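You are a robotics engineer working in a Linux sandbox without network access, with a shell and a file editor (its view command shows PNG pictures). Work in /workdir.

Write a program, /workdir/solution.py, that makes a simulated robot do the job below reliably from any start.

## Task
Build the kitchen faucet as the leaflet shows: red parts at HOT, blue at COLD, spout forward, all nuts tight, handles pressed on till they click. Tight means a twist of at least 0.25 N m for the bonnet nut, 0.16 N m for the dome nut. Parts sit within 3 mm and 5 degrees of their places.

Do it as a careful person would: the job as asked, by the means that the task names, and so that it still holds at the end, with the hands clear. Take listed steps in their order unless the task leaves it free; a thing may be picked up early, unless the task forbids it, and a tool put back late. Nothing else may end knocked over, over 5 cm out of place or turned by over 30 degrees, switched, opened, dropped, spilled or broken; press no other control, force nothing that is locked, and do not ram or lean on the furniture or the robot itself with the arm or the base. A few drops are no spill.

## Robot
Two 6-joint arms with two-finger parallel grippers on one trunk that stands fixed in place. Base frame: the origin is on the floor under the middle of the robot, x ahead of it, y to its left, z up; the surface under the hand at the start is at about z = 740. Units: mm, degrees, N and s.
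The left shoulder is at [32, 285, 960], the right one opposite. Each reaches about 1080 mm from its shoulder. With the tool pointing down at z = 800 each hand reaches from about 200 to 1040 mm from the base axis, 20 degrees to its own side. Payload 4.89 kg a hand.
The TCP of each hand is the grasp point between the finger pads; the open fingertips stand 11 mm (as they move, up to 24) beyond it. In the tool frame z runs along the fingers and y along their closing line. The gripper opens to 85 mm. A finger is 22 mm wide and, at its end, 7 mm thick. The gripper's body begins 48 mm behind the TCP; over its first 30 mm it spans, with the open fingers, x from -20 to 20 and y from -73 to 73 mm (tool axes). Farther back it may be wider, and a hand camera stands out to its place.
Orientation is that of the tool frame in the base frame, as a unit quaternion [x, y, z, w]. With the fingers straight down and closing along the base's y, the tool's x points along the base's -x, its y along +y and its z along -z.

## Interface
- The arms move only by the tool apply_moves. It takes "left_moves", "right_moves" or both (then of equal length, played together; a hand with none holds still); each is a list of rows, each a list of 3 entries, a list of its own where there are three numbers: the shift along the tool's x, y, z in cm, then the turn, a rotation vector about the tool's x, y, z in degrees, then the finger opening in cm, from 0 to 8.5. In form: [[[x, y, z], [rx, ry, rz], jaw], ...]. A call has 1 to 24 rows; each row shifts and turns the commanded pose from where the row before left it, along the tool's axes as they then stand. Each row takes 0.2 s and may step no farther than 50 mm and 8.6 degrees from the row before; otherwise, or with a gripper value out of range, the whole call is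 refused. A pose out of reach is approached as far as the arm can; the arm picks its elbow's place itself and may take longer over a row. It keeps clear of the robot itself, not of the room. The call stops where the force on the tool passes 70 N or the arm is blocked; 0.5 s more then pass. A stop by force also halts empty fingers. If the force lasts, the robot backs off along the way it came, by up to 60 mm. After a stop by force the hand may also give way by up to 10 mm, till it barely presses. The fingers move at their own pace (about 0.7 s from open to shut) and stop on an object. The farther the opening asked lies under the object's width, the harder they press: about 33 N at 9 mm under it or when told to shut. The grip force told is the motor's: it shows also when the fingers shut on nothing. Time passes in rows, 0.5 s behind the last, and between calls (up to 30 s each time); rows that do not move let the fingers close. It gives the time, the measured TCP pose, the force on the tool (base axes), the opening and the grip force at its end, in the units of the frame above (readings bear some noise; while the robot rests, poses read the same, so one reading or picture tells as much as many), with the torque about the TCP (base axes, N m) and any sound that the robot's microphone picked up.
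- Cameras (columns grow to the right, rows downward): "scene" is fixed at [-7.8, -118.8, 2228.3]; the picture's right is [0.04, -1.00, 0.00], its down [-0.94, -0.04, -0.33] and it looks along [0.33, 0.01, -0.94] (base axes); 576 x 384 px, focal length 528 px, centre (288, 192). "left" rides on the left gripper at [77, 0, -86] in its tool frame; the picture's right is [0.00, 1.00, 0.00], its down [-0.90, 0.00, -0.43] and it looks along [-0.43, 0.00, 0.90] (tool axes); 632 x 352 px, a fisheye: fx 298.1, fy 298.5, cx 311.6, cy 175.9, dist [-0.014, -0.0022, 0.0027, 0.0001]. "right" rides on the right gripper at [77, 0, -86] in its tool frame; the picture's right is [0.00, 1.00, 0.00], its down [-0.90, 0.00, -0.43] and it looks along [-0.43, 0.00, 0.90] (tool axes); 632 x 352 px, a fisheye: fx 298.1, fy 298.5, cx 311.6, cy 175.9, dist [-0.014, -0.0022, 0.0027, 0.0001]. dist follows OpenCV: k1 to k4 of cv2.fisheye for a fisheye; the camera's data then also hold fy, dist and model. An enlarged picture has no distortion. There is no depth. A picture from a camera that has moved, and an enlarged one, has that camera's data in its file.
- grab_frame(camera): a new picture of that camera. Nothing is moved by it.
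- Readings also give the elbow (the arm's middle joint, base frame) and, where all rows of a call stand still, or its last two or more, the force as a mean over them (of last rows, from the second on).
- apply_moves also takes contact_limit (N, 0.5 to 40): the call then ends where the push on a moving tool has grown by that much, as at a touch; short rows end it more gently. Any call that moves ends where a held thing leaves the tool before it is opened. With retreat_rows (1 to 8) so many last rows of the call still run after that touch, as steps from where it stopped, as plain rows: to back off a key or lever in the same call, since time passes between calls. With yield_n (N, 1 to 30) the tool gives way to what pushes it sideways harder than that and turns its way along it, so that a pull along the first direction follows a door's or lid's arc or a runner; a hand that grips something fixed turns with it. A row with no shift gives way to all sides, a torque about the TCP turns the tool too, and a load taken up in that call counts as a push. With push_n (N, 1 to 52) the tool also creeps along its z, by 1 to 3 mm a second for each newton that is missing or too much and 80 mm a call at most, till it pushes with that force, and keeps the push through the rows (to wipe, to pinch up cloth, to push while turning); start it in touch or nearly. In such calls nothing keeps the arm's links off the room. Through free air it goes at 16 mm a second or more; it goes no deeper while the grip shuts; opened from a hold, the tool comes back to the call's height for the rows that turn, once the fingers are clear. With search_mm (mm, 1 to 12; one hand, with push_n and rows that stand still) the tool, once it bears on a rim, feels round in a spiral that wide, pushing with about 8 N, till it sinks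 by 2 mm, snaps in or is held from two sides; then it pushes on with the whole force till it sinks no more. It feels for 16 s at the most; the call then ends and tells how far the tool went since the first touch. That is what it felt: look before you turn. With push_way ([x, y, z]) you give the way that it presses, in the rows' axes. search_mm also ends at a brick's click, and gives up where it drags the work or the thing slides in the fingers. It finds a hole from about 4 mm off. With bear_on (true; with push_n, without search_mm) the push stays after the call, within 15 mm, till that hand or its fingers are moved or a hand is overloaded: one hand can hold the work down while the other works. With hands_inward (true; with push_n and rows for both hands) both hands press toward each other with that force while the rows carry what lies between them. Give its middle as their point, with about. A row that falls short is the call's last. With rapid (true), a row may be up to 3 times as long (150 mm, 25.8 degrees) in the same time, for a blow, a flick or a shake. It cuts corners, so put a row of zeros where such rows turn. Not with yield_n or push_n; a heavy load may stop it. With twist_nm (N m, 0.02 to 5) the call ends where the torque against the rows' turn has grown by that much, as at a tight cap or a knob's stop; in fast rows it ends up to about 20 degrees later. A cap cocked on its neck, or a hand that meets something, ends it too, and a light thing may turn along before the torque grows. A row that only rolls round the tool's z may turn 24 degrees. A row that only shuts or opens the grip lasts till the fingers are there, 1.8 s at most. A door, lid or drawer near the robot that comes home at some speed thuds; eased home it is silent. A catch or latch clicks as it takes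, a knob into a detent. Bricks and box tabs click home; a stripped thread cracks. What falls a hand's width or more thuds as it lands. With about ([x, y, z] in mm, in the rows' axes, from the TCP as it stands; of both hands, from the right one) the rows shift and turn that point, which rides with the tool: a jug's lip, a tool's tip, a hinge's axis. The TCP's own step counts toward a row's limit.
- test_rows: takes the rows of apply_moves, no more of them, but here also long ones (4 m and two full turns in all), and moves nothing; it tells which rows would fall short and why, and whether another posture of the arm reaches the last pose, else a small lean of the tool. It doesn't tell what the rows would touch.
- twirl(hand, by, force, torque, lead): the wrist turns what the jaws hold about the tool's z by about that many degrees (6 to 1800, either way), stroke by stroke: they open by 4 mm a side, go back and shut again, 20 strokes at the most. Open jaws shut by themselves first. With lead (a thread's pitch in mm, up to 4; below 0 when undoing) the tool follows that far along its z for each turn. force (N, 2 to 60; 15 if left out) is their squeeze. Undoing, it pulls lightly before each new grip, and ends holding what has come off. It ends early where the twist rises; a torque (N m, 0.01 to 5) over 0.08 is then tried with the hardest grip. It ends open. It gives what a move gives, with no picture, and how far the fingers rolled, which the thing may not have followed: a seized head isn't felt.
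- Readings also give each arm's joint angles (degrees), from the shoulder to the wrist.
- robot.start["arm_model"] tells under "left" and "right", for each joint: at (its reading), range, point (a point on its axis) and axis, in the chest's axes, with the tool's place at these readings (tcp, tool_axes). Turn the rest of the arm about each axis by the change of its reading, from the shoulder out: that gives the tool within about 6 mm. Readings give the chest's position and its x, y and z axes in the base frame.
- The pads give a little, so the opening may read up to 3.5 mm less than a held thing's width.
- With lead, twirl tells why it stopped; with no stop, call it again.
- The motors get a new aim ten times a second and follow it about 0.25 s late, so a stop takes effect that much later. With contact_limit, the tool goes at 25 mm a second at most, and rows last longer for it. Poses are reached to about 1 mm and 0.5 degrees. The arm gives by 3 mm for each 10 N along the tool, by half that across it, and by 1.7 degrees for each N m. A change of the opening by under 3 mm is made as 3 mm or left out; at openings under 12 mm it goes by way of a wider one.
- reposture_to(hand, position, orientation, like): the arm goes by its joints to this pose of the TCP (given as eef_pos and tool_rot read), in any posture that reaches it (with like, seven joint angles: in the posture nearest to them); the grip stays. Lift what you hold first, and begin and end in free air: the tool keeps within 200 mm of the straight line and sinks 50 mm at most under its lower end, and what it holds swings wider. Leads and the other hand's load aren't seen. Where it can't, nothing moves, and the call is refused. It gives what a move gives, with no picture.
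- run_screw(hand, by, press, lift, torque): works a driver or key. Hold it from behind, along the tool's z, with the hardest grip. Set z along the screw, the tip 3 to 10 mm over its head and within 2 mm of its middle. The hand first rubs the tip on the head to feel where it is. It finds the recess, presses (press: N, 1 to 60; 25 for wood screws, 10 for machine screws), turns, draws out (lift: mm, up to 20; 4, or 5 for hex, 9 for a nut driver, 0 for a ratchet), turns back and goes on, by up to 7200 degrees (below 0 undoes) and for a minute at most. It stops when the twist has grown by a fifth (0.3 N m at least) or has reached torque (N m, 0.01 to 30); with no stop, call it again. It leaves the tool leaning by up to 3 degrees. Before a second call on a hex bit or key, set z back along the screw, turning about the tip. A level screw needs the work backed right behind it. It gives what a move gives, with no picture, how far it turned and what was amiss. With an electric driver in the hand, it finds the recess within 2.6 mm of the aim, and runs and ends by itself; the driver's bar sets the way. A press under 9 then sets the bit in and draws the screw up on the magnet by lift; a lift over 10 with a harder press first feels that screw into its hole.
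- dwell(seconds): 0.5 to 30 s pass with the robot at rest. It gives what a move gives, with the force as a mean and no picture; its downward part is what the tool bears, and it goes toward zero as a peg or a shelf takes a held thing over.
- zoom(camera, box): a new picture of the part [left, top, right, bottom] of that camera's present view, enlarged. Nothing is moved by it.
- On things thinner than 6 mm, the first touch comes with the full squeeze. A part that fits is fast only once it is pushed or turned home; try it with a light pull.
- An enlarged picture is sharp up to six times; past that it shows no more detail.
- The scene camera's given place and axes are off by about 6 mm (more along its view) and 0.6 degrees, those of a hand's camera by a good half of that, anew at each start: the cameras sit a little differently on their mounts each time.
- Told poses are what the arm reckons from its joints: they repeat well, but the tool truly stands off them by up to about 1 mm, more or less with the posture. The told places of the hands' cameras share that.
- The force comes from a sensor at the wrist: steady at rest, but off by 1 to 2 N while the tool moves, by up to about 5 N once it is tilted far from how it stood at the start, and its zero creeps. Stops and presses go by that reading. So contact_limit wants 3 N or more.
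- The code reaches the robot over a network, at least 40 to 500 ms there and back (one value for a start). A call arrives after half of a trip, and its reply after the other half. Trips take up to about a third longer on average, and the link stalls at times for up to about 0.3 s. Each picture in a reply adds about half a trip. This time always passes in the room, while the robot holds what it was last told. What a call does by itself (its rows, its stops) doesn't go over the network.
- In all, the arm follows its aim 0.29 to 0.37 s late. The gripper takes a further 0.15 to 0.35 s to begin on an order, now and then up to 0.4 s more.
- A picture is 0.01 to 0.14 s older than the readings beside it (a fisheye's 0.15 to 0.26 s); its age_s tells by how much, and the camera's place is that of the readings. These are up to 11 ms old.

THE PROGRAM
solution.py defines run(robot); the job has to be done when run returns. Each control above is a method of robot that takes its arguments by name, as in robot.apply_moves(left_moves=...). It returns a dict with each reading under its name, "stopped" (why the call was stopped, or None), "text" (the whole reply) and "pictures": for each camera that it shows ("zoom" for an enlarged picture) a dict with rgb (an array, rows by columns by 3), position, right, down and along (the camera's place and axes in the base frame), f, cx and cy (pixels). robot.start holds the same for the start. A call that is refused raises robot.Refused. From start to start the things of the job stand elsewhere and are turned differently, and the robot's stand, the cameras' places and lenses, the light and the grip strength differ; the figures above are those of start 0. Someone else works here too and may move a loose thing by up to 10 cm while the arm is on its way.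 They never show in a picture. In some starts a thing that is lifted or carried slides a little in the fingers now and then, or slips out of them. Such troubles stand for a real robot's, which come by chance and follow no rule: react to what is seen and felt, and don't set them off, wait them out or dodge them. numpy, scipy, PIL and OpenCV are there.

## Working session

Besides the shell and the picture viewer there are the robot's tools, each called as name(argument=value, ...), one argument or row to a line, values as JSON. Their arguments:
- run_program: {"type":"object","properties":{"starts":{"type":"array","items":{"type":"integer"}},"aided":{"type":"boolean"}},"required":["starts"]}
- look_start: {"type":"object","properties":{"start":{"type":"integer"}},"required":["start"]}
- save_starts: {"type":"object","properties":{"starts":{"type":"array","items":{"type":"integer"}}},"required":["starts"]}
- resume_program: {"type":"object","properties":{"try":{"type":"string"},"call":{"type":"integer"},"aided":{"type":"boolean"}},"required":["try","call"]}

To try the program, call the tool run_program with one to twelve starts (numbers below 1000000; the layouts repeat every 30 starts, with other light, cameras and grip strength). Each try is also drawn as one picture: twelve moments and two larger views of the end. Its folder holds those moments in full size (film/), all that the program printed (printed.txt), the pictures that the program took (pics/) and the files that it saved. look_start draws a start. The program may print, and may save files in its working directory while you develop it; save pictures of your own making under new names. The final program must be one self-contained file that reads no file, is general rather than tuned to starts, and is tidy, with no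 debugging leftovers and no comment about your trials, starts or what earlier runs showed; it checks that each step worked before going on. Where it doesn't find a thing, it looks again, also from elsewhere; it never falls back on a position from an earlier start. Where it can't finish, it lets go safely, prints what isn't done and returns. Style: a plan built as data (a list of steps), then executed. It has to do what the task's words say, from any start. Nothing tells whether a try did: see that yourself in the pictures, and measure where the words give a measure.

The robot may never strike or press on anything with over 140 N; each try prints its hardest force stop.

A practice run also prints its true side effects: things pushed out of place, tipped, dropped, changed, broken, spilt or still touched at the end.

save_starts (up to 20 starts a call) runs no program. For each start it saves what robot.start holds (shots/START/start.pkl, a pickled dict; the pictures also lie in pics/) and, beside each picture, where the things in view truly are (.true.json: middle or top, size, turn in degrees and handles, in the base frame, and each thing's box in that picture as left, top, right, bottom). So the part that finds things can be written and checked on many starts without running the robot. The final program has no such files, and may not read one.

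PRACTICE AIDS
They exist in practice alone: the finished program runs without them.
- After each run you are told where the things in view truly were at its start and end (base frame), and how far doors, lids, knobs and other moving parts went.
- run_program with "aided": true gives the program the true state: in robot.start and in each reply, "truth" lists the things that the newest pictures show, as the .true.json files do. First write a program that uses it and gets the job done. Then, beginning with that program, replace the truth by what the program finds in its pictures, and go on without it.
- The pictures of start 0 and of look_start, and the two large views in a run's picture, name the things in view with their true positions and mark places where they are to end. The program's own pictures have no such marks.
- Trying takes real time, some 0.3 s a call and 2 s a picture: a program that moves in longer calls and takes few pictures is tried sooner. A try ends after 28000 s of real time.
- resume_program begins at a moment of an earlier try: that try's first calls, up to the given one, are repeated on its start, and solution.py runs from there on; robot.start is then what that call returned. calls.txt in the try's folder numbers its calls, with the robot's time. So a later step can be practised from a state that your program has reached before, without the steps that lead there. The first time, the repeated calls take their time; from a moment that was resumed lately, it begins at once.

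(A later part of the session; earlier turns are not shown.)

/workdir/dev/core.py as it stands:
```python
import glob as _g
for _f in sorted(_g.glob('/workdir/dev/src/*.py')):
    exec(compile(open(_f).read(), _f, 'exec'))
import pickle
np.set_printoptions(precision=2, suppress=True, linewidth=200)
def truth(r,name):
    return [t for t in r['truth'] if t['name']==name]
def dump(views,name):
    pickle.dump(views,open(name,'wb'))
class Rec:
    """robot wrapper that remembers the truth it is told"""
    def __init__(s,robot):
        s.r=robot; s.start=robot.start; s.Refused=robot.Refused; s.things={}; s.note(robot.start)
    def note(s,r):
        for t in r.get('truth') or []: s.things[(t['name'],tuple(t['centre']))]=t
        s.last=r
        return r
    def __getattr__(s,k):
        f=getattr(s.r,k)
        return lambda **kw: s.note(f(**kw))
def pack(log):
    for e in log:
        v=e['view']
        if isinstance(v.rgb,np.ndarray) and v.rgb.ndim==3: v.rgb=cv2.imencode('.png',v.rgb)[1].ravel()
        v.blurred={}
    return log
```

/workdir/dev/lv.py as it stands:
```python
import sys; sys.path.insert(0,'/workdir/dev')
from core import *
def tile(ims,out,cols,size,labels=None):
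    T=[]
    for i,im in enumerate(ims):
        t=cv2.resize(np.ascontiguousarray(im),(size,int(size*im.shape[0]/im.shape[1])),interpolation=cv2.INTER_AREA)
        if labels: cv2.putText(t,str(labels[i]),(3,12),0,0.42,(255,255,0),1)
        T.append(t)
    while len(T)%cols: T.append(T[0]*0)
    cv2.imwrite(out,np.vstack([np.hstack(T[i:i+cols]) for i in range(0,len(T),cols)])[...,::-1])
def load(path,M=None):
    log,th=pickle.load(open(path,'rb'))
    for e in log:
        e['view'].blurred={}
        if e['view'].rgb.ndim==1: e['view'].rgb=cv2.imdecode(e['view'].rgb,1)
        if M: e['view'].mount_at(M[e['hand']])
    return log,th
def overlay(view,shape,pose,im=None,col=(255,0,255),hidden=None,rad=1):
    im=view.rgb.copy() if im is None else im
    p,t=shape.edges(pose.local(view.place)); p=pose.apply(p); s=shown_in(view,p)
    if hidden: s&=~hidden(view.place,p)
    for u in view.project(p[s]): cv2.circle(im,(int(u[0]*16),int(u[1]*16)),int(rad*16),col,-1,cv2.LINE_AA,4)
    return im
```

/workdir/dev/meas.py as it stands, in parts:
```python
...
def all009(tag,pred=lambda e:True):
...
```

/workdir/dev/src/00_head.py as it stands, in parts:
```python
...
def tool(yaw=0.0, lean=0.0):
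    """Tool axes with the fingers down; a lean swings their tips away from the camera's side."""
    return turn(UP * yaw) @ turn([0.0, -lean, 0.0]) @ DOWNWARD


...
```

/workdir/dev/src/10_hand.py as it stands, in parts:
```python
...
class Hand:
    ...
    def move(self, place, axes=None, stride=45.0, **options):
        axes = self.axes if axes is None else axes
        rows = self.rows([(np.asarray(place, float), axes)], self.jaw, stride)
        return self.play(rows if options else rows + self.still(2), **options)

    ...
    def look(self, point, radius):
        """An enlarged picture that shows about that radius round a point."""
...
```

```bash
cd /workdir && sed -i 's/^WASHER = .*/WASHER = Shape([(3.9, 0), (9.7, 0), (9.7, 5.9), (3.9, 5.9)], [(3.9, 0), (9.7, 0), (9.7, 5.9), (3.9, 5.9)], spacing=1.2)/' dev/src/25_parts.py && cat > /tmp/a.py <<'E'
import sys; sys.path.insert(0,'/workdir/dev')
from meas import *
E=all009('survey',lambda e:True)
E=[e for e in E if e['start']==5]
print([(e['hand'],e['view'].rgb.shape,round(e['view'].focal),e['view'].tool_place.round()) for e in E])
tile([cv2.resize(e['view'].rgb,(600,500)) for e in E],'/tmp/s.png',4,450)
print(E[0]['things'])
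E
python3 /tmp/a.py; ls runs/009_start5; ls start0/pics shots/3 shots/3/pics
```

```text
[('left', (632, 632, 3), 344, array([ 400.,  430., 1080.])), ('left', (632, 632, 3), 344, array([ 661.,  422., 1081.])), ('left', (632, 632, 3), 344, array([ 538.,  141., 1081.])), ('left', (632, 632, 3), 344, array([ 380.,  142., 1080.])), ('right', (632, 632, 3), 344, array([ 400., -429., 1081.])), ('right', (632, 632, 3), 343, array([ 660., -419., 1080.])), ('right', (632, 632, 3), 344, array([ 539., -140., 1081.])), ('right', (632, 632, 3), 344, array([ 381., -140., 1080.]))]
[{'name': 'faucet body', 'centre': [460.0, -13.0, 789.0], 'size': [320.0, 150.0, 98.0], 'yaw': -88.0, 'tilt': 0, 'foot_top_z': [740.0, 838.0]}, {'name': 'seat washer', 'centre': [258.0, -52.0, 754.0], 'size': [20.0, 20.0, 6.0], 'yaw': -7.0, 'tilt': 34, 'foot_top_z': [745.0, 763.0]}, {'name': 'hot cartridge', 'centre': [516.0, -212.0, 763.0], 'size': [27.0, 27.0, 45.0], 'yaw': 180.0, 'tilt': 0, 'foot_top_z': [740.0, 785.0]}, {'name': 'valve cover', 'centre': [543.0, 302.0, 758.0], 'size': [50.0, 50.0, 36.0], 'yaw': -104.0, 'tilt': 0, 'foot_top_z': [740.0, 775.0]}, {'name': 'seat washer', 'centre': [292.0, -395.0, 743.0], 'size': [20.0, 20.0, 6.0], 'yaw': 177.0, 'tilt': 0, 'foot_top_z': [740.0, 746.0]}, {'name': 'cold cartridge', 'centre': [332.0, 83.0, 763.0], 'size': [27.0, 27.0, 45.0], 'yaw': 0.0, 'tilt': 0, 'foot_top_z': [740.0, 785.0]}, {'name': 'valve cover', 'centre': [505.0, -289.0, 758.0], 'size': [50.0, 50.0, 36.0], 'yaw': 88.0, 'tilt': 0, 'foot_top_z': [740.0, 775.0]}, {'name': 'slip ring', 'centre': [239.0, -22.0, 757.0], 'size': [36.0, 36.0, 4.0], 'yaw': -85.0, 'tilt': 0, 'foot_top_z': [755.0, 759.0]}, {'name': 'swing spout', 'centre': [513.0, -515.0, 774.0], 'size': [38.0, 195.0, 78.0], 'yaw': -22.0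, 'tilt': 17, 'foot_top_z': [708.0, 840.0]}, {'name': 'slip ring', 'centre': [244.0, -92.0, 757.0], 'size': [36.0, 36.0, 4.0], 'yaw': -85.0, 'tilt': 0, 'foot_top_z': [755.0, 759.0]}, {'name': 'bonnet nut', 'centre': [440.0, 231.0, 747.0], 'size': [39.0, 39.0, 15.0], 'yaw': 29.0, 'tilt': 0, 'foot_top_z': [740.0, 755.0]}, {'name': 'hot handle', 'centre': [285.0, -318.0, 753.0], 'size': [45.0, 45.0, 26.0], 'yaw': 98.0, 'tilt': 0, 'foot_top_z': [740.0, 766.0]}, {'name': 'bonnet nut', 'centre': [391.0, -278.0, 747.0], 'size': [39.0, 39.0, 15.0], 'yaw': -140.0, 'tilt': 0, 'foot_top_z': [740.0, 755.0]}, {'name': 'cold handle', 'centre': [323.0, 347.0, 753.0], 'size': [45.0, 45.0, 26.0], 'yaw': -147.0, 'tilt': 0, 'foot_top_z': [740.0, 766.0]}, {'name': 'dome nut', 'centre': [390.0, 348.0, 751.0], 'size': [36.0, 36.0, 23.0], 'yaw': -99.0, 'tilt': 0, 'foot_top_z': [740.0, 763.0]}, {'name': 'spout rest', 'centre': [552.0, -422.0, 763.0], 'size': [60.0, 215.0, 46.0], 'yaw': -98.0, 'tilt': 0, 'foot_top_z': [740.0, 786.0]}, {'name': 'leaflet', 'centre': [724.0, -106.0, 873.0], 'size': [420.0, 193.0, 265.0], 'yaw': -73.0, 'tilt': 0, 'foot_top_z': [740.0, 1005.0]}, {'name': 'washer board', 'centre': [242.0, -57.0, 747.0], 'size': [260.0, 68.0, 15.0], 'yaw': -85.0, 'tilt': 0, 'foot_top_z': [740.0, 755.0]}]
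M.pkl
calls.txt
film
film.png
log.pkl
pics
printed.txt
solution.py
shots/3:
pics
start.pkl

shots/3/pics:
000_left.json
000_left.png
000_left.true.json
000_right.json
000_right.png
000_right.true.json
000_scene.json
000_scene.png
000_scene.true.json

start0/pics:
000_left.json
000_left.png
000_right.json
000_right.png
000_scene.json
000_scene.png
```

View /tmp/s.png

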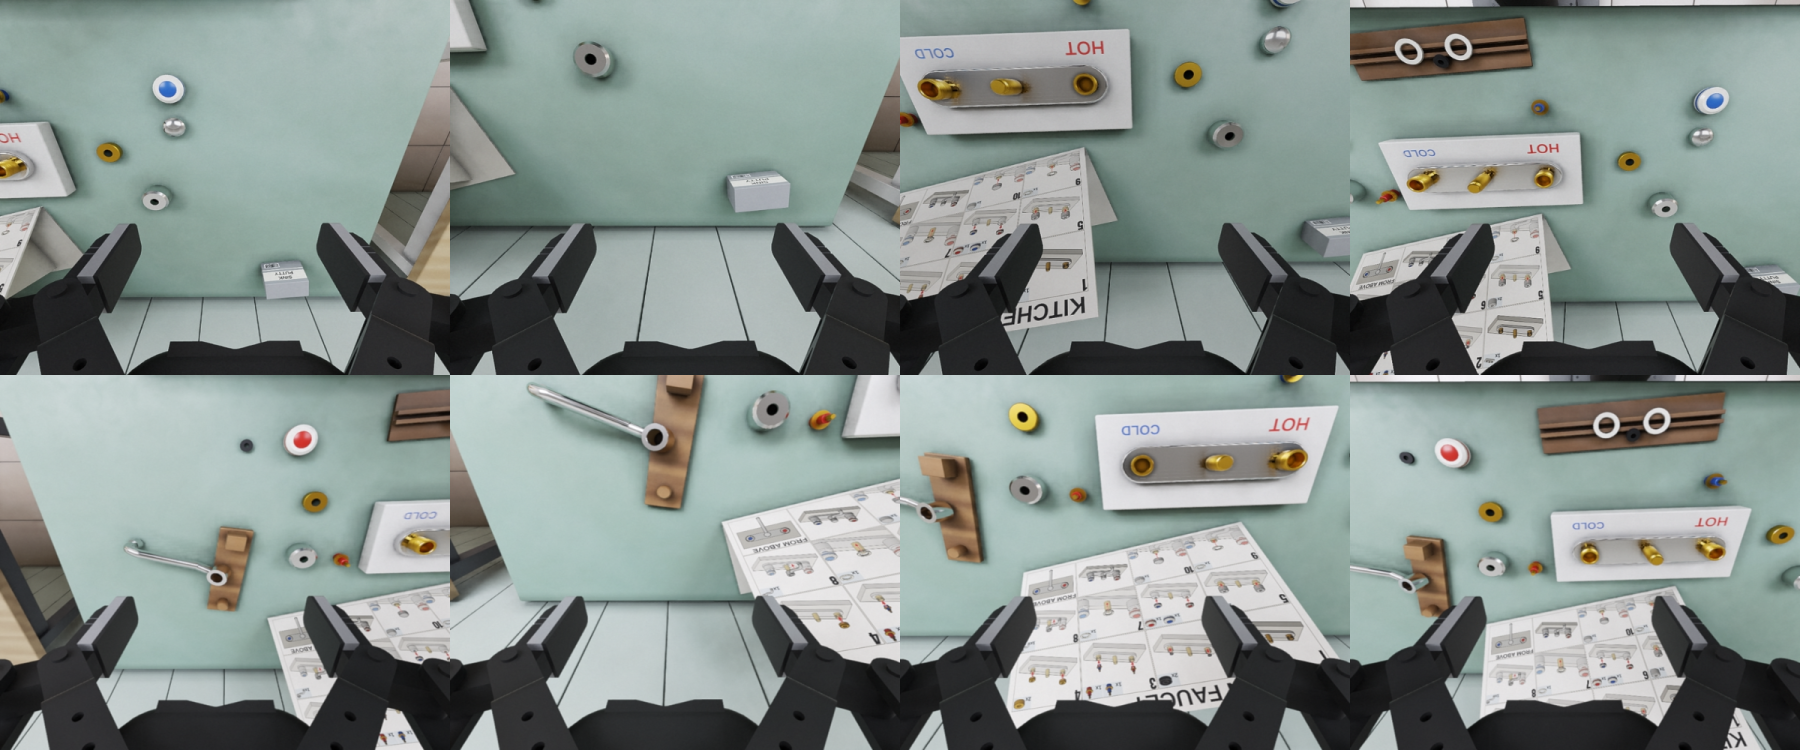

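View /workdir/start0/pics/000_scene.png

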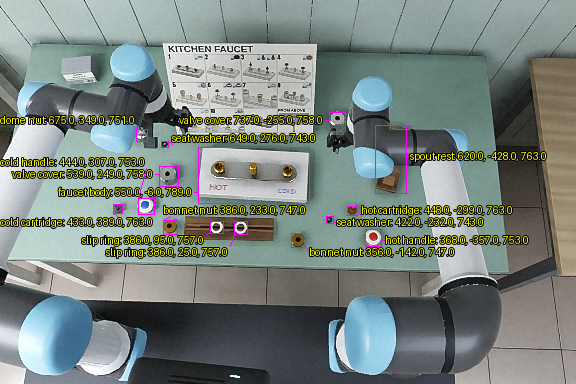

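```bash
cd /workdir && cat runs/010_start0/solution.py; cut -c1-220 runs/010_start0/printed.txt | head -70
```

```text
import sys, os, re, time
sys.path.insert(0,'/workdir/dev')
from core import *
def brief(r): return ' | '.join(l for l in r['text'].split('\n') if not re.match(r'(left_|right_|chest|time_s)',l))[:400]
def run(robot):
    t0=time.time()
    robot=Rec(robot)
    L,R=Hand(robot,'left'),Hand(robot,'right')
    log=[]
    def keep(tag,H,v,**kw): log.append(dict(tag=tag,hand=H.name,view=v,**kw)); return v
    def park(H): H.move(at(H.place,max(H.place[2],930))); H.move([430,H.side*430,1080],tool())
    for H in (L,R): park(H)
    robot.grab_frame(camera='scene')
    things=list(robot.things.values())
    b=truth(robot.start,'faucet body')[0]; c=np.array(b['centre']); by=b['yaw']+90; Rb=turn(UP*by)
    W={'HOT':c+Rb@[-51,99,-13],'COLD':c+Rb@[-51,-99,-13]}
    P=[at(c+Rb@[0,y,0],790) for y in (100,0,-100)]
    S={}
    for H in (L,R):
        s=H.side; near,far=('HOT','COLD') if s>0 else ('COLD','HOT')
        mid=(W['HOT']+W['COLD'])/2; Sg=[]
        for (p,yaw,ws) in ((at(mid,1000)+[0,45*s,0],-90*s,W),(at(mid,1000)-[0,45*s,0],90*s,W),(at(W[far],870),90*s,(far,)),(at(W[far],845),0,(far,)),(at(W[near],880),-90*s,(near,)),(at(W[near],845),0,(near,)),(at(W[near],880),90*s,(near,))):
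            H.move(p,tool(yaw))
            for w in ws:
                v=H.look(W[w],48); px=letters(v,w,W[w],by)
                if px is not None: Sg.append((v,w,px))
        H.mount,pl,r=solve_mount(Sg); print(H.name,len(Sg),H.mount,round(r,3),pl['HOT'].mean(0),pl['COLD'].mean(0))
        H.move(at(H.place,880),tool())
        for i in (0,1,2):
            sh=POST if i==1 else VALVE
            H.move(P[i]+[0,0,sh.height+50],tool()); v=keep('post',H,H.look(P[i]+[0,0,sh.height-5],25))
            p=refine(sh,slide(sh,Pose(P[i]),[v],4),[v]); S[H.name,i]=p.place; print(H.name,i,p.place,round(p.match,2),p.place-(v.tool_place-H.place))
        park(H)
    def find(name,side=None):
        ts=[t for t in things if t['name']==name]
        return sorted(ts,key=lambda t:-t['centre'][1])[0 if side!=-1 else -1]
    def rep(H,what): print(f'   {what}: t={H.reply["time_s"]:.0f} pos',H.place,'F',H.force,'T',np.array(H.reply[H.name+'_ft_torque']),'open',H.opening,H.reply[H.name+'_grasp_force'],H.reply['stopped'],brief(H.reply))
    def pick(H,t,shape,width,tipz,jaw,z0=740,yaw=0):
        X=at(t['centre'],z0); H.jaw=width+16
        H.move(at(X,900),tool(yaw)); H.move(X+[0,0,shape.height+55]); v=keep('part',H,H.look(X+[0,0,shape.height/2],38))
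        p=refine(shape,slide(shape,Pose(X),[v],4),[v]); print(t['name'],p.place,round(p.match,2))
        H.move(at(p.place,z0+tipz+tip_length(width))); H.set_jaw(jaw); rep(H,'gripped')
        off=(p.place-H.place)@H.axes
        H.move(at(H.place,900),stride=20)
        v=keep('held',H,H.look(H.place+H.axes@off+[0,0,shape.height/2],38))
        g=Pose(H.place+H.axes@off); q=refine(shape,g,[v],LEVEL); f=refine(shape,q,[v],FREE)
        print('   held',q.place-g.place,round(q.match,2),f.place-g.place,round(f.tilt,1),round(f.match,2))
        return (q.place-v.tool_place)@v.tool_axes
    def bring(H,i,off,z,yaw=0):
        A=tool(yaw); goal=at(S[H.name,i],z)-A@off
        H.move(at(goal,910),A,stride=30); H.move(goal,A,stride=20)
        v=keep('over',H,H.look(at(S[H.name,i],z),35)); print('   err',v.tool_place-goal,H.place-goal)
    def down(H,dz,limit=4):
        H.move(H.place-[0,0,dz],stride=2,contact_limit=limit); rep(H,'down')
    def leave(H,i,width,z):
        H.set_jaw(width+10); H.move(H.place+[0,0,50],stride=20); keep('done',H,H.look(at(S[H.name,i],z),35))
        r=robot.last; print('   truth',[(t['name'],t['centre'],t['tilt'],t['yaw']) for t in r['truth'] if gap(t['centre'],S[H.name,i])<90 and 'body' not in t['name']])
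        H.move(at(H.place,920))
    try:
        for H,i in ((L,0),(R,2)):
            off=pick(H,find('seat washer',H.side),WASHER,20,3,15.5); bring(H,i,off,816); down(H,4.5); leave(H,i,20,805); park(H)
        for H,i,n in ((R,0,'hot'),(L,2,'cold')):
            off=pick(H,find(n+' cartridge'),CARTRIDGE,14,20,9); bring(H,i,off,817); down(H,19); leave(H,i,14,825); park(H)
        for H,i in ((L,0),(R,2)):
            off=pick(H,find('bonnet nut',H.side),BONNET,39,4,34); bring(H,i,off,848); down(H,45)
            for k in range(3):
                H.read(robot.twirl(hand=H.name,by=1800,force=20,torque=0.35,lead=1.5)); rep(H,'twirl')
                if 'tight' in H.reply['text'] or 'rose' in H.reply['text'] or 'twist' in H.reply['text']: break
            leave(H,i,39,820); park(H)
        for H,i in ((L,0),(R,2)):
            off=pick(H,find('valve cover',H.side),COVER,49.4,15,44); bring(H,i,off,848); down(H,45); down(H,15); leave(H,i,49.4,820); park(H)
        for H,i,n in ((R,0,'hot'),(L,2,'cold')):
            off=pick(H,find(n+' handle'),HANDLE,45,8,39); bring(H,i,off,848); down(H,20)
            H.hold(10,push_n=20); rep(H,'push20'); H.hold(10,push_n=40); rep(H,'push40'); leave(H,i,45,845); park(H)
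    finally:
        dump((pack(log),(things,{'left':L.mount,'right':R.mount},S)),'log.pkl'); print('real',time.time()-t0)
left 9 [-5.09 -1.08  9.99 -0.22 -0.3   0.09] 0.139 [502.21  94.83 776.  ] [ 495.3  -103.85  776.  ]
left 0 [552.92  94.19 790.  ] 0.98 [552.9   93.21 790.1 ]
left 1 [549.99  -5.98 790.  ] 0.91 [550.28  -6.78 789.71]
left 2 [ 547.46 -106.02  790.  ] 0.97 [ 547.52 -106.64  790.16]
right 9 [ 0.15  0.13 -2.89  0.02  0.02  0.33] 0.15 [502.98  94.46 776.  ] [ 495.82 -104.49  776.  ]
right 0 [553.61  93.35 790.  ] 0.97 [553.72  93.47 789.72]
right 1 [550.51  -6.43 790.  ] 0.91 [550.69  -6.67 789.7 ]
right 2 [ 547.51 -106.93  790.  ] 0.95 [ 547.82 -106.71  789.92]
seat washer [649.25 276.55 740.  ] 0.94
   gripped: t=108 pos [649.2 276.1 767.3] F [0.1 0.5 0.6] T [-0.07  0.02  0.  ] open 17.9 6.8 None left joints allow a turn about the tool's z of: [170.0, -170.0]
   held [0.11 0.69 0.  ] 0.76 [ 2.97  0.37 -4.08] 0.8 0.96
   err [ 0.18  1.48 -0.74] [ 0.2   0.66 -0.69]
   down: t=118 pos [553.   94.1 838.7] F [0.2 0.6 0.6] T [-0.1   0.06  0.01] open 17.9 7.6 None left joints allow a turn about the tool's z of: [190.0, -150.0]
   truth [('seat washer', [553.0, 94.0, 797.0], 0, 82.0)]
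seat washer [ 422.86 -232.07  740.  ] 1.0
   gripped: t=135 pos [ 423.2 -231.7  768. ] F [ 0.1  0.  -0.1] T [0.   0.02 0.02] open 18.2 5.9 None right joints allow a turn about the tool's z of: [160.0, -180.0]
   held [0.27 0.5  0.  ] 0.74 [ 2.98  0.34 -3.99] 0.9 0.96
   err [-0.42 -0.4   0.49] [-0.04 -0.66  0.41]
   down: t=144 pos [ 547.2 -107.8  839.4] F [-0.2 -0.3 -0.2] T [0.04 0.   0.02] open 18.2 6.3 None right joints allow a turn about the tool's z of: [150.0, -190.0]
   truth [('seat washer', [547.0, -107.0, 797.0], 0, -56.0)]
hot cartridge [ 449.03 -298.84  740.  ] 0.8
   gripped: t=162 pos [ 449.6 -298.5  784.8] F [ 0.   0.2 -0.2] T [-0.05  0.02  0.03] open 14.1 19.5 None right joints allow a turn about the tool's z of: [170.0, -170.0]
   held [-0.38  0.25  0.  ] 0.84 [-0.86  0.25  1.19] 0.5 0.88
   err [-0.95 -0.03  0.38] [-0.63 -0.18  0.18]
   down: t=174 pos [553.8  93.6 844.9] F [-0.1  0.1 -0.2] T [-0.02 -0.03  0.02] open 14.1 19.1 stopped in row 10 (right hand): the force on the tool changed by as much as was asked; the commanded pose now lies on the row
   truth [('seat washer', [553.0, 94.0, 797.0], 0, 82.0), ('hot cartridge', [552.0, 94.0, 823.0], 0, 36.0)]
cold cartridge [433.66 389.39 740.  ] 0.89
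   gripped: t=192 pos [433.1 389.2 784.7] F [0.3 0.3 0.9] T [-0.03  0.04  0.  ] open 13.7 19.0 None left joints allow a turn about the tool's z of: [150.0, -190.0]
   held [-0.18  0.36  0.  ] 0.92 [-0.19  0.17  0.22] 0.5 0.92
   err [-0.22  0.76  0.35] [0.09 0.08 0.26]
   down: t=205 pos [ 547.1 -106.4  845.4] F [-0.2  0.3  0.9] T [-0.06 -0.05  0.01] open 13.7 18.9 stopped in row 10 (left hand): the force on the tool changed by as much as was asked; the commanded pose now lies on the r
   truth [('seat washer', [547.0, -107.0, 797.0], 0, -56.0), ('cold cartridge', [547.0, -106.0, 823.0], 0, -40.0)]
bonnet nut [386.38 233.19 740.  ] 0.95
   gripped: t=223 pos [387.2 233.3 767.4] F [-1.   0.8  3.3] T [-0.05 -0.06 -0.02] open 37.6 19.9 None left joints allow a turn about the tool's z of: [180.0, -160.0]
   held [-0.11  0.73  0.  ] 0.79 [ 0.38  0.68 -0.91] 0.1 0.86
   err [ 0.14  0.62 -0.12] [ 0.34  0.   -0.27]
   down: t=236 pos [554.3  93.6 837.3] F [-0.6  0.4  0.7] T [-0.08 -0.04  0.01] open 37.6 19.7 stopped in row 21 (left hand): the force on the tool changed by as much as was asked; the commanded pose now lies on the row'
   twirl: t=303 pos [552.8  93.3 833.8] F [-0.2  0.6  0.3] T [-0.07 -0.04  0.  ] open 57.4 0.1 None fingers rolled: 1070.0 | strokes: 7
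   twirl: t=325 pos [553.   93.4 834.2] F [-0.2  0.6  0.2] T [-0.07 -0.03  0.  ] open 57.4 0.1 the twist at the wrist rose to the torque asked for fingers rolled: 10.0 | strokes: 2 | stopped: the twist at the wrist rose 
   truth [('seat washer', [553.0, 94.0, 797.0], 0, 82.0), ('hot cartridge', [552.0, 94.0, 823.0], 0, 36.0), ('bonnet nut', [553.0, 94.0, 812.0], 0, -83.0)]
bonnet nut [ 356.93 -141.76  740.  ] 0.93
   gripped: t=342 pos [ 356.5 -142.5  766.5] F [-0.3  0.  -0.3] T [-0.01 -0.02  0.01] open 38.8 19.5 None right joints allow a turn about the tool's z of: [150.0, -190.0]
   held [ 0.01 -0.68  0.  ] 0.88 [-0.06 -0.67  0.12] 0.1 0.85
   err [-0.11  0.55  0.88] [-0.    0.07  0.4 ]
   down: t=355 pos [ 547.1 -106.7  836.4] F [-0.2  0.4  0.5] T [-0.1  -0.03  0.  ] open 38.8 19.3 stopped in row 21 (right hand): the force on the tool changed by as much as was asked; the commanded pose now lies on the 
   twirl: t=423 pos [ 547.7 -106.6  832.3] F [ 0.3  0.1 -0.3] T [-0.02  0.05  0.  ] open 57.8 0.0 None fingers rolled: 1030.0 | strokes: 7
   twirl: t=451 pos [ 547.4 -106.7  831.8] F [ 0.1 -0.1 -0.6] T [0.04 0.   0.01] open 57.8 0.1 the twist at the wrist rose to the torque asked for fingers rolled: 132.0 | strokes: 3 | stopped: the twist at the wrist rose
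   truth [('seat washer', [547.0, -107.0, 797.0], 0, -56.0), ('cold cartridge', [547.0, -106.0, 823.0], 0, -40.0), ('bonnet nut', [547.0, -106.0, 812.0], 0, -64.0)]
valve cover [539.73 249.89 740.  ] 0.96
   gripped: t=469 pos [540.4 250.4 776.6] F [ 0.  -0.1  0.1] T [ 0.04 -0.01  0.01] open 48.6 18.9 None left joints allow a turn about the tool's z of: [180.0, -170.0]
   held [-0.14  1.36  0.  ] 0.86 [-0.01  1.34  0.05] 0.4 0.85
   err [ 0.01  0.91 -0.12] [-0.22  0.33 -0.1 ]
   down: t=482 pos [554.   94.3 838.8] F [0.2 0.3 0.2] T [-0.02  0.03  0.  ] open 48.6 18.5 None left joints allow a turn about the tool's z of: [190.0, -150.0]
   down: t=485 pos [553.9  94.2 826.4] F [0.  0.  0.5] T [-0.01 -0.06 -0.01] open 48.6 18.5 stopped in row 8 (left hand): the force on the tool changed by as much as was asked; the commanded pose now lies on the row's li
   truth [('seat washer', [553.0, 94.0, 797.0], 0, 82.0), ('hot cartridge', [552.0, 94.0, 823.0], 0, 36.0), ('valve cover', [553.0, 94.0, 808.0], 0, -104.0), ('bonnet nut', [553.0, 93.0, 812.0], 0, -83.0)]
valve cover [ 737.65 -255.04  740.  ] 0.95
   gripped: t=503 pos [ 737.6 -254.2  776.4] F [-0.4 -0.2 -0.6] T [ 0.01 -0.02  0.02] open 49.0 18.7 None right joints allow a turn about the tool's z of: [170.0, -170.0]
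   held [-0.2   0.92  0.  ] 0.81 [-0.3   0.89  0.49] 0.4 0.83
   err [-0.15 -0.29  0.9 ] [-0.16 -0.17  0.95]
   down: t=517 pos [ 548.1 -107.3  839.4] F [-0.4 -0.1 -0.7] T [ 0.02 -0.05  0.02] open 49.0 18.8 None right joints allow a turn about the tool's z of: [150.0, -190.0]
   down: t=519 pos [ 548.1 -107.4  826. ] F [-0.1  0.   0. ] T [ 0.   -0.03  0.03] open 48.6 19.1 stopped in row 8 (right hand): the force on the tool changed by as much as was asked; the commanded pose now lies on the r
   truth [('seat washer', [547.0, -107.0, 797.0], 0, -56.0), ('cold cartridge', [547.0, -106.0, 823.0], 0, -40.0), ('valve cover', [547.0, -107.0, 808.0], 0, 166.0), ('bonnet nut', [547.0, -106.0, 812.0], 0, -63.0)]
hot handle [ 368.69 -357.62  740.  ] 0.83
   gripped: t=537 pos [ 368.2 -357.5  770.2] F [-0.5  0.1 -0.3] T [ 0.03 -0.03  0.02] open 44.1 19.2 None right joints allow a turn about the tool's z of: [180.0, -160.0]
   held [-0.38  0.17  0.  ] 0.79 [-0.44  0.21  0.18] 0.2 0.79
   err [-0.77 -0.41  0.15] [-0.46 -0.53 -0.07]
   down: t=550 pos [553.2  93.7 863.3] F [-0.7  0.   0.3] T [ 0.01 -0.04  0.02] open 44.1 19.0 stopped in row 10 (right hand): the force on the tool changed by as much as was asked; the commanded pose now lies on the row
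   push20: t=552 pos [553.8  93.5 847.1] F [-0.4 -1.3  9. ] T [-0.05 -0.04  0.02] open 43.3 16.4 None right joints allow a turn about the tool's z of: [140.0, -210.0]
   push40: t=555 pos [554.1  94.  844.1] F [-6.7 -4.4 40.1] T [-0.25  0.14  0.02] open 43.7 19.5 None right joints allow a turn about the tool's z of: [140.0, -210.0]
   truth [('seat washer', [553.0, 94.0, 797.0], 0, 82.0), ('hot cartridge', [552.0, 94.0, 823.0], 0, 36.0), ('valve cover', [553.0, 94.0, 808.0], 0, -104.0), ('bonnet nut', [553.0, 94.0, 812.0], 0, -83.0), ('hot handle',
```

```bash
cd /workdir && cat runs/012_start0/solution.py; cut -c1-200 runs/012_start0/printed.txt | head -50; cat runs/009_start5/solution.py | head -50
```

```text
import sys, os, re, time
sys.path.insert(0,'/workdir/dev')
from core import *
def brief(r): return ' | '.join(l for l in r['text'].split('\n') if not re.match(r'(left|right|chest|time_s|stopped)',l))[:300]
def run(robot):
    t0=time.time()
    now=robot.start
    robot=Rec(robot)
    robot.start=pickle.load(open('/workdir/shots/0/start.pkl','rb'))
    L,R=Hand(robot,'left'),Hand(robot,'right')
    _,(things,M,S)=pickle.load(open('/workdir/runs/010_start0/log.pkl','rb'))
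    for H in (L,R): H.read(now); H.mount=M[H.name]
    log=[]
    def keep(tag,H,v,**kw): log.append(dict(tag=tag,hand=H.name,view=v,**kw)); return v
    def park(H): H.move(at(H.place,max(H.place[2],930))); H.move([430,H.side*430,1080],tool())
    def find(name,side=None):
        ts=[t for t in things if t['name']==name]
        return sorted(ts,key=lambda t:-t['centre'][1])[0 if side!=-1 else -1]
    def rep(H,what): print(f'   {what}: t={H.reply["time_s"]:.0f} pos',H.place,'F',H.force,'T',np.array(H.reply[H.name+'_ft_torque']),'open',H.opening,H.reply[H.name+'_grasp_force'],str(H.reply['stopped'])[:60],brief(H.reply))
    def pick(H,t,shape,width,tipz,jaw,z0=740,yaw=0):
        X=at(t['centre'],z0); H.jaw=width+16
        H.move(at(X,920),tool(yaw)); H.move(X+[0,0,shape.height+55]); v=keep('part',H,H.look(X+[0,0,shape.height/2],38))
        p=refine(shape,slide(shape,Pose(X),[v],4),[v]); print(t['name'],p.place,round(p.match,2))
        H.move(at(p.place,z0+tipz+tip_length(width))); H.set_jaw(jaw); rep(H,'gripped')
        off=(p.place-H.place)@H.axes
        H.move(at(H.place,920),stride=20)
        v=keep('held',H,H.look(H.place+H.axes@off+[0,0,shape.height/2],38))
        g=Pose(H.place+H.axes@off); q=refine(shape,g,[v],LEVEL); f=refine(shape,q,[v],FREE)
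        print('   held',q.place-g.place,round(q.match,2),f.place-g.place,round(f.tilt,1),round(f.match,2))
        return (q.place-v.tool_place)@v.tool_axes
    def bring(H,i,off,z,yaw=0):
        A=tool(yaw); goal=at(S[H.name,i],z)-A@off
        H.move(at(goal,920),A,stride=30); H.move(goal,A,stride=20)
        v=keep('over',H,H.look(at(S[H.name,i],z),35)); print('   err',v.tool_place-goal,H.place-goal)
    def down(H,dz,limit=4):
        H.move(H.place-[0,0,dz],stride=3,contact_limit=limit); rep(H,'down')
    def leave(H,i,width,z):
        H.set_jaw(width+10); H.move(H.place+[0,0,60],stride=20); keep('done',H,H.look(at(S[H.name,i],z),35))
        r=robot.last; print('   truth',[(t['name'],t['centre'],t['tilt'],t['yaw']) for t in r['truth'] if gap(t['centre'],S[H.name,i])<90 and 'body' not in t['name']])
        H.move(at(H.place,930))
    try:
        H=L
        off=pick(H,find('slip ring',1),RING,36,0.3,31,z0=755,yaw=90); bring(H,1,off,841,0); down(H,52); down(H,6); leave(H,1,36,800); park(H)
        H=R
        A=turn(UP*-91.7)@turn([0,16.9,0]); p=Pose(np.array([668.1,-422.4,759.1]),A)
        H.jaw=30; H.move(at(p.place,920),tool(-91.7))
        G=A@DOWNWARD
        H.move(p.apply([40,0,110]),G); v=keep('part',H,H.look(p.apply([40,0,20]),80)); q=refine(SPOUT,p,[v],FREE); print('spout',q.place,q.tilt,q.match)
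        def weigh():
            F=[];T=[]
            for k in range(1):
                r=H.read(robot.dwell(seconds=2)); F.append(r[H.name+'_mean force']); T.append(r[H.name+'_ft_torque'])
            print('   weigh',np.mean(F,0),np.mean(T,0)@H.axes)
        U=60; w=15+(U-45)*0.522
        H.move(p.apply([U,0,w-8+tip_length(16)+40]),G); weigh()
        H.move(p.apply([U,0,w-8+tip_length(16)]),G,stride=5,contact_limit=8); rep(H,'at tube'); H.set_jaw(0); rep(H,'gripped')
        rel=Pose((p.place-H.place)@H.axes,H.axes.T@p.axes)
        H.move(H.place+[0,0,40],stride=10); weigh()
        H.move(at(H.place,930),stride=15); H.move(H.place,tool(-91.7))
        def held():
            g=Pose(H.place+H.axes@rel.place,H.axes@rel.axes); v=keep('held',H,H.look(g.apply([20,0,20]),50)); f=refine(SPOUT,g,[v],FREE,(3,2,1.2,0.8,0.5)); print('held',f.place-g.place,f.tilt,f.axis,f.match)
            return Pose((f.place-v.tool_place)@v.tool_axes,v.tool_axes.T@f.axes)
        rel=held()
        H.move([480,-250,930],tool(-150),stride=25)
        print(robot.test_rows(right_moves=H.rows([(np.array([490,-6,930.]),tool(-179))],0))['text'])
        H.move([490,-6,930],tool(-179.5),stride=25); rel=held()
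        B=turn(UP*-179.5); T=B@rel.axes.T
        goal=at(S[H.name,1],842)-T@rel.place
        H.move(goal+[0,0,10],T,stride=10); H.move(goal,T); rel=held(); print(H.place+H.axes@rel.place,S[H.name,1])
        down(H,50,3); rel=held(); print(H.place+H.axes@rel.place)
        leave(H,1,16,820); park(H)
        H=L
        off=pick(H,find('slip ring',-1),RING,36,0.3,31,z0=755,yaw=90); bring(H,1,off,841,0); down(H,22); leave(H,1,36,820)
        off=pick(H,find('dome nut'),DOME,36,4,31); bring(H,1,off,841,0); down(H,22)
        for k in range(3):
            H.read(robot.twirl(hand=H.name,by=1800,force=20,torque=0.24,lead=1.5)); rep(H,'twirl')
            print('   truth',[(t['name'],t['centre'],t['tilt'],t['yaw']) for t in robot.grab_frame(camera='left')['truth'] if gap(t['centre'],S[H.name,1])<90 and 'body' not in t['name']])
            if H.reply['stopped']: break
        leave(H,1,36,830); park(H)
    finally:
        dump((pack(log),(things,{'left':L.mount,'right':R.mount},S)),'log.pkl'); print('real',time.time()-t0)
slip ring [386.24  95.61 755.  ] 0.87
   gripped: t=612 pos [386.1  95.2 778.9] F [0.1 0.5 0.5] T [-0.04  0.01 -0.01] open 36.1 18.7 None 
   held [0.03 0.21 0.  ] 0.82 [ 0.05  0.59 -0.4 ] 1.1 0.89
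   err [ 0.01  1.14 -0.17] [ 0.39  0.35 -0.4 ]
   down: t=626 pos [549.7  -6.  813.7] F [-0.1  0.2  1.2] T [-0.01 -0.06  0.  ] open 36.1 19.3 stopped in row 18 (left hand): the force on the tool changed 
   down: t=627 pos [549.6  -6.  813.6] F [-0.4  0.2  1.1] T [ 0.   -0.05  0.  ] open 36.1 19.0 stopped in row 2 (left hand): the force on the tool changed  
   truth [('slip ring', [549.0, -6.0, 792.0], 0, 180.0)]
spout [ 667.82 -422.34  758.41] 16.69233015746914 0.4777777777777778
   weigh [ 1.19  1.22 -0.59] [ 0.15 -0.13 -0.02]
   at tube: t=650 pos [ 666.5 -490.3  778.7] F [ 1.   1.2 -0.3] T [-0.18  0.15  0.07] open 30.4 0.1 None 
   gripped: t=652 pos [ 666.5 -490.4  778.9] F [ 1.4  1.1 -0.1] T [-0.17  0.18  0.07] open 17.9 33.0 None 
   weigh [ 1.38  1.13 -2.98] [ 0.24 -0.13 -0.02]
held [ 0.26 -0.29 -1.1 ] 1.8936263620427345 [-0.03  0.02  1.  ] 0.8855421686746988
right hand would fall short: row 3, 4, 5, 6 (row 3: joint 6 at its end (1 is at the shoulder); short by 36.0 mm and 5.0 degrees; another posture of the arm reaches the last pose)
held [-0.29 -0.02 -0.28] 1.6926018968818604 [0.   0.03 1.  ] 0.8902439024390244
held [-0.09 -0.   -0.31] 0.3821518598298249 [0.   0.01 1.  ] 0.8048780487804879
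[550.76  -6.87 841.11] [550.51  -6.43 790.  ]
   down: t=683 pos [492.   -5.8 864. ] F [-0.6  0.4 -2.6] T [-0.05 -0.13 -0.01] open 17.9 32.5 stopped in row 8 (right hand): the force on the tool changed 
held [ 0.58 -0.53  0.26] 1.4045255931193728 [-0.01  0.02  1.  ] 0.8493975903614458
[551.47  -6.92 824.45]
   truth [('slip ring', [549.0, -6.0, 792.0], 0, 180.0), ('swing spout', [467.0, -6.0, 842.0], 10, -90.0)]
slip ring [382.03  27.95 755.  ] 0.44
   gripped: t=706 pos [382.4  27.7 779. ] F [-0.4  0.2  0.6] T [ 0.   -0.08  0.  ] open 36.1 18.7 None 
   held [ 0.53 -2.48  0.  ] 0.85 [ 0.56 -2.04 -0.66] 1.0 0.87
   err [0.61 0.71 3.93] [ 0.5  -0.09  3.86]
   down: t=717 pos [553.6  -6.  865.2] F [-0.6  0.3 -0.3] T [-0.02 -0.11 -0.01] open 36.1 18.7 stopped in row 3 (left hand): the force on the tool changed  
   truth [('slip ring', [549.0, -6.0, 792.0], 0, 180.0), ('swing spout', [468.0, -6.0, 840.0], 6, -90.0), ('slip ring', [550.0, -6.0, 842.0], 6, -179.0)]
dome nut [676.   350.28 740.  ] 0.91
   gripped: t=730 pos [675.9 350.4 767. ] F [0.  0.4 0.3] T [-0.03 -0.01  0.  ] open 36.1 19.5 None 
   held [0.   0.92 0.  ] 0.94 [ 0.3   0.91 -0.47] 0.2 0.94
   err [0.29 0.1  1.84] [ 0.42 -0.22  1.63]
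   down: t=742 pos [550.2  -6.6 860.3] F [ 0.2 -0.4 -0.7] T [ 0.   -0.08 -0.01] open 35.7 18.4 stopped in row 5 (left hand): the force on the tool changed  
   twirl: t=818 pos [549.3  -7.4 856.7] F [0.  0.7 0. ] T [-0.06 -0.03  0.01] open 53.2 0.0 the twist at the wrist rose to the torque asked for fingers rolled: 1027.0 | strokes: 8
   truth [('slip ring', [550.0, -6.0, 792.0], 1, 176.0), ('swing spout', [471.0, 1.0, 830.0], 2, -96.0), ('slip ring', [550.0, -7.0, 827.0], 0, 175.0), ('dome nut', [550.0, -6.0, 840.0], 0, -76.0)]
   truth [('slip ring', [550.0, -6.0, 792.0], 1, 176.0), ('swing spout', [471.0, 1.0, 830.0], 2, -96.0), ('slip ring', [550.0, -7.0, 827.0], 0, 175.0), ('dome nut', [550.0, -6.0, 840.0], 0, -76.0)]
real 362.1133291721344
import sys, os, re, time
sys.path.insert(0,'/workdir/dev')
from core import *
def run(robot):
    t0=time.time()
    robot=Rec(robot)
    L,R=Hand(robot,'left'),Hand(robot,'right')
    log=[]
    def keep(tag,H,v,**kw): log.append(dict(tag=tag,hand=H.name,view=v,**kw)); return v
    for H in (L,R): H.move([430,H.side*430,1080],tool())
    for H in (L,R):
        for x,y in ((400,430),(660,420),(540,140),(380,140)):
            H.move([x,H.side*y,1080],tool())
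            keep('survey',H,H.look(np.array([x-20.,H.side*y,TABLE]),330))
        H.move([430,H.side*430,1080],tool())
    b=truth(robot.start,'faucet body')[0]; c=np.array(b['centre']); by=b['yaw']+90; Rb=turn(UP*by)
    W={'HOT':c+Rb@[-51,99,-13],'COLD':c+Rb@[-51,-99,-13]}
    P=[c+Rb@[0,100,25],c+Rb@[0,0,49],c+Rb@[0,-100,25]]
    M={}
    things=list(robot.things.values())
    for H in (L,R):
        s=H.side; near,far=('HOT','COLD') if s>0 else ('COLD','HOT')
        mid=(W['HOT']+W['COLD'])/2; S=[]
        for (p,yaw,ws) in ((at(mid,1000),-90*s,W),(at(mid,1000),90*s,W),(at(W[far],870),90*s,(far,)),(at(W[far],845),0,(far,)),(at(W[near],880),-90*s,(near,)),(at(W[near],845),0,(near,)),(at(W[near],880),90*s,(near,))):
            H.move(p,tool(yaw))
            for w in ws:
                v=keep('cal',H,H.look(W[w],48),word=w,X=W[w]); px=letters(v,w,W[w],by)
                if px is not None: S.append((v,w,px))
        H.mount,pl,r=solve_mount(S); M[H.name]=H.mount; print(H.name,len(S),H.mount,round(r,3),pl['HOT'].mean(0),pl['COLD'].mean(0))
        H.move(at(H.place,880),tool())
        for i in ((0,1,2) if s>0 else (2,1,0)):
            for dx,dz,lean in ((0,55,0),(70,70,0)) if i!=1 else ((0,45,0),):
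                H.move(P[i]+[dx,0,dz],tool(0,lean)); keep('post',H,H.look(P[i]-[0,0,5],25),i=i,X=P[i])
        H.move(at(H.place,900))
        for t in sorted(things,key=lambda t:s*t['centre'][1]):
            X=np.array(t['centre'])
            if (X[1]>0)!=(s>0) or t['name'] in('faucet body','leaflet','spout rest','washer board'): continue
            if t['name']=='swing spout':
                for d,yaw,lean in (([70,0,220],0,0),([0,60,170],-90,0),([0,-60,170],90,0)):
                    p=X+d; out=p[:2]-H.base[:2]; p[:2]=H.base[:2]+unit(out)*max(290,np.linalg.norm(out))
                    H.move(p,tool(yaw,lean)); keep('spout',H,H.look(X,125),thing=t)
                continue
            if t['name'] in('bonnet nut','hot handle','slip ring','cold cartridge') and s>0 and len(log)%2: continue
            p=at(X,t['foot_top_z'][1]+70); out=p[:2]-H.base[:2]; n=np.linalg.norm(out)
            if n<285: p[:2]=H.base[:2]+out/n*285
            H.move(at(p,900),tool()); H.move(p); keep('part',H,H.look(X,38),thing=t)
            if t['name']=='seat washer' and t['centre'][2]>744:
                H.move(p+[0,0,10],tool(80*s)); keep('part',H,H.look(X,38),thing=t)
            H.move(at(p,900),tool())
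        H.move(at(H.place,1000),tool())
```

```bash
cd /workdir && cat > solution.py <<'E'
import sys
sys.path.insert(0,'/workdir/dev')
from core import *
def run(robot):
    robot=Rec(robot)
    L,R=Hand(robot,'left'),Hand(robot,'right')
    log=[]
    for H in (L,R): H.move([430,H.side*430,1080],tool())
    for H in (L,R):
        for x,y in ((400,430),(660,420),(540,140),(380,140)):
            H.move([x,H.side*y,1080],tool())
            log.append(dict(tag='survey',hand=H.name,view=H.look(np.array([x-20.,H.side*y,TABLE]),330)))
        H.move([430,H.side*430,1080],tool())
    robot.grab_frame(camera='scene')
    dump((pack(log),(list(robot.things.values()),)),'log.pkl')
E
```

```text
(no output)
```

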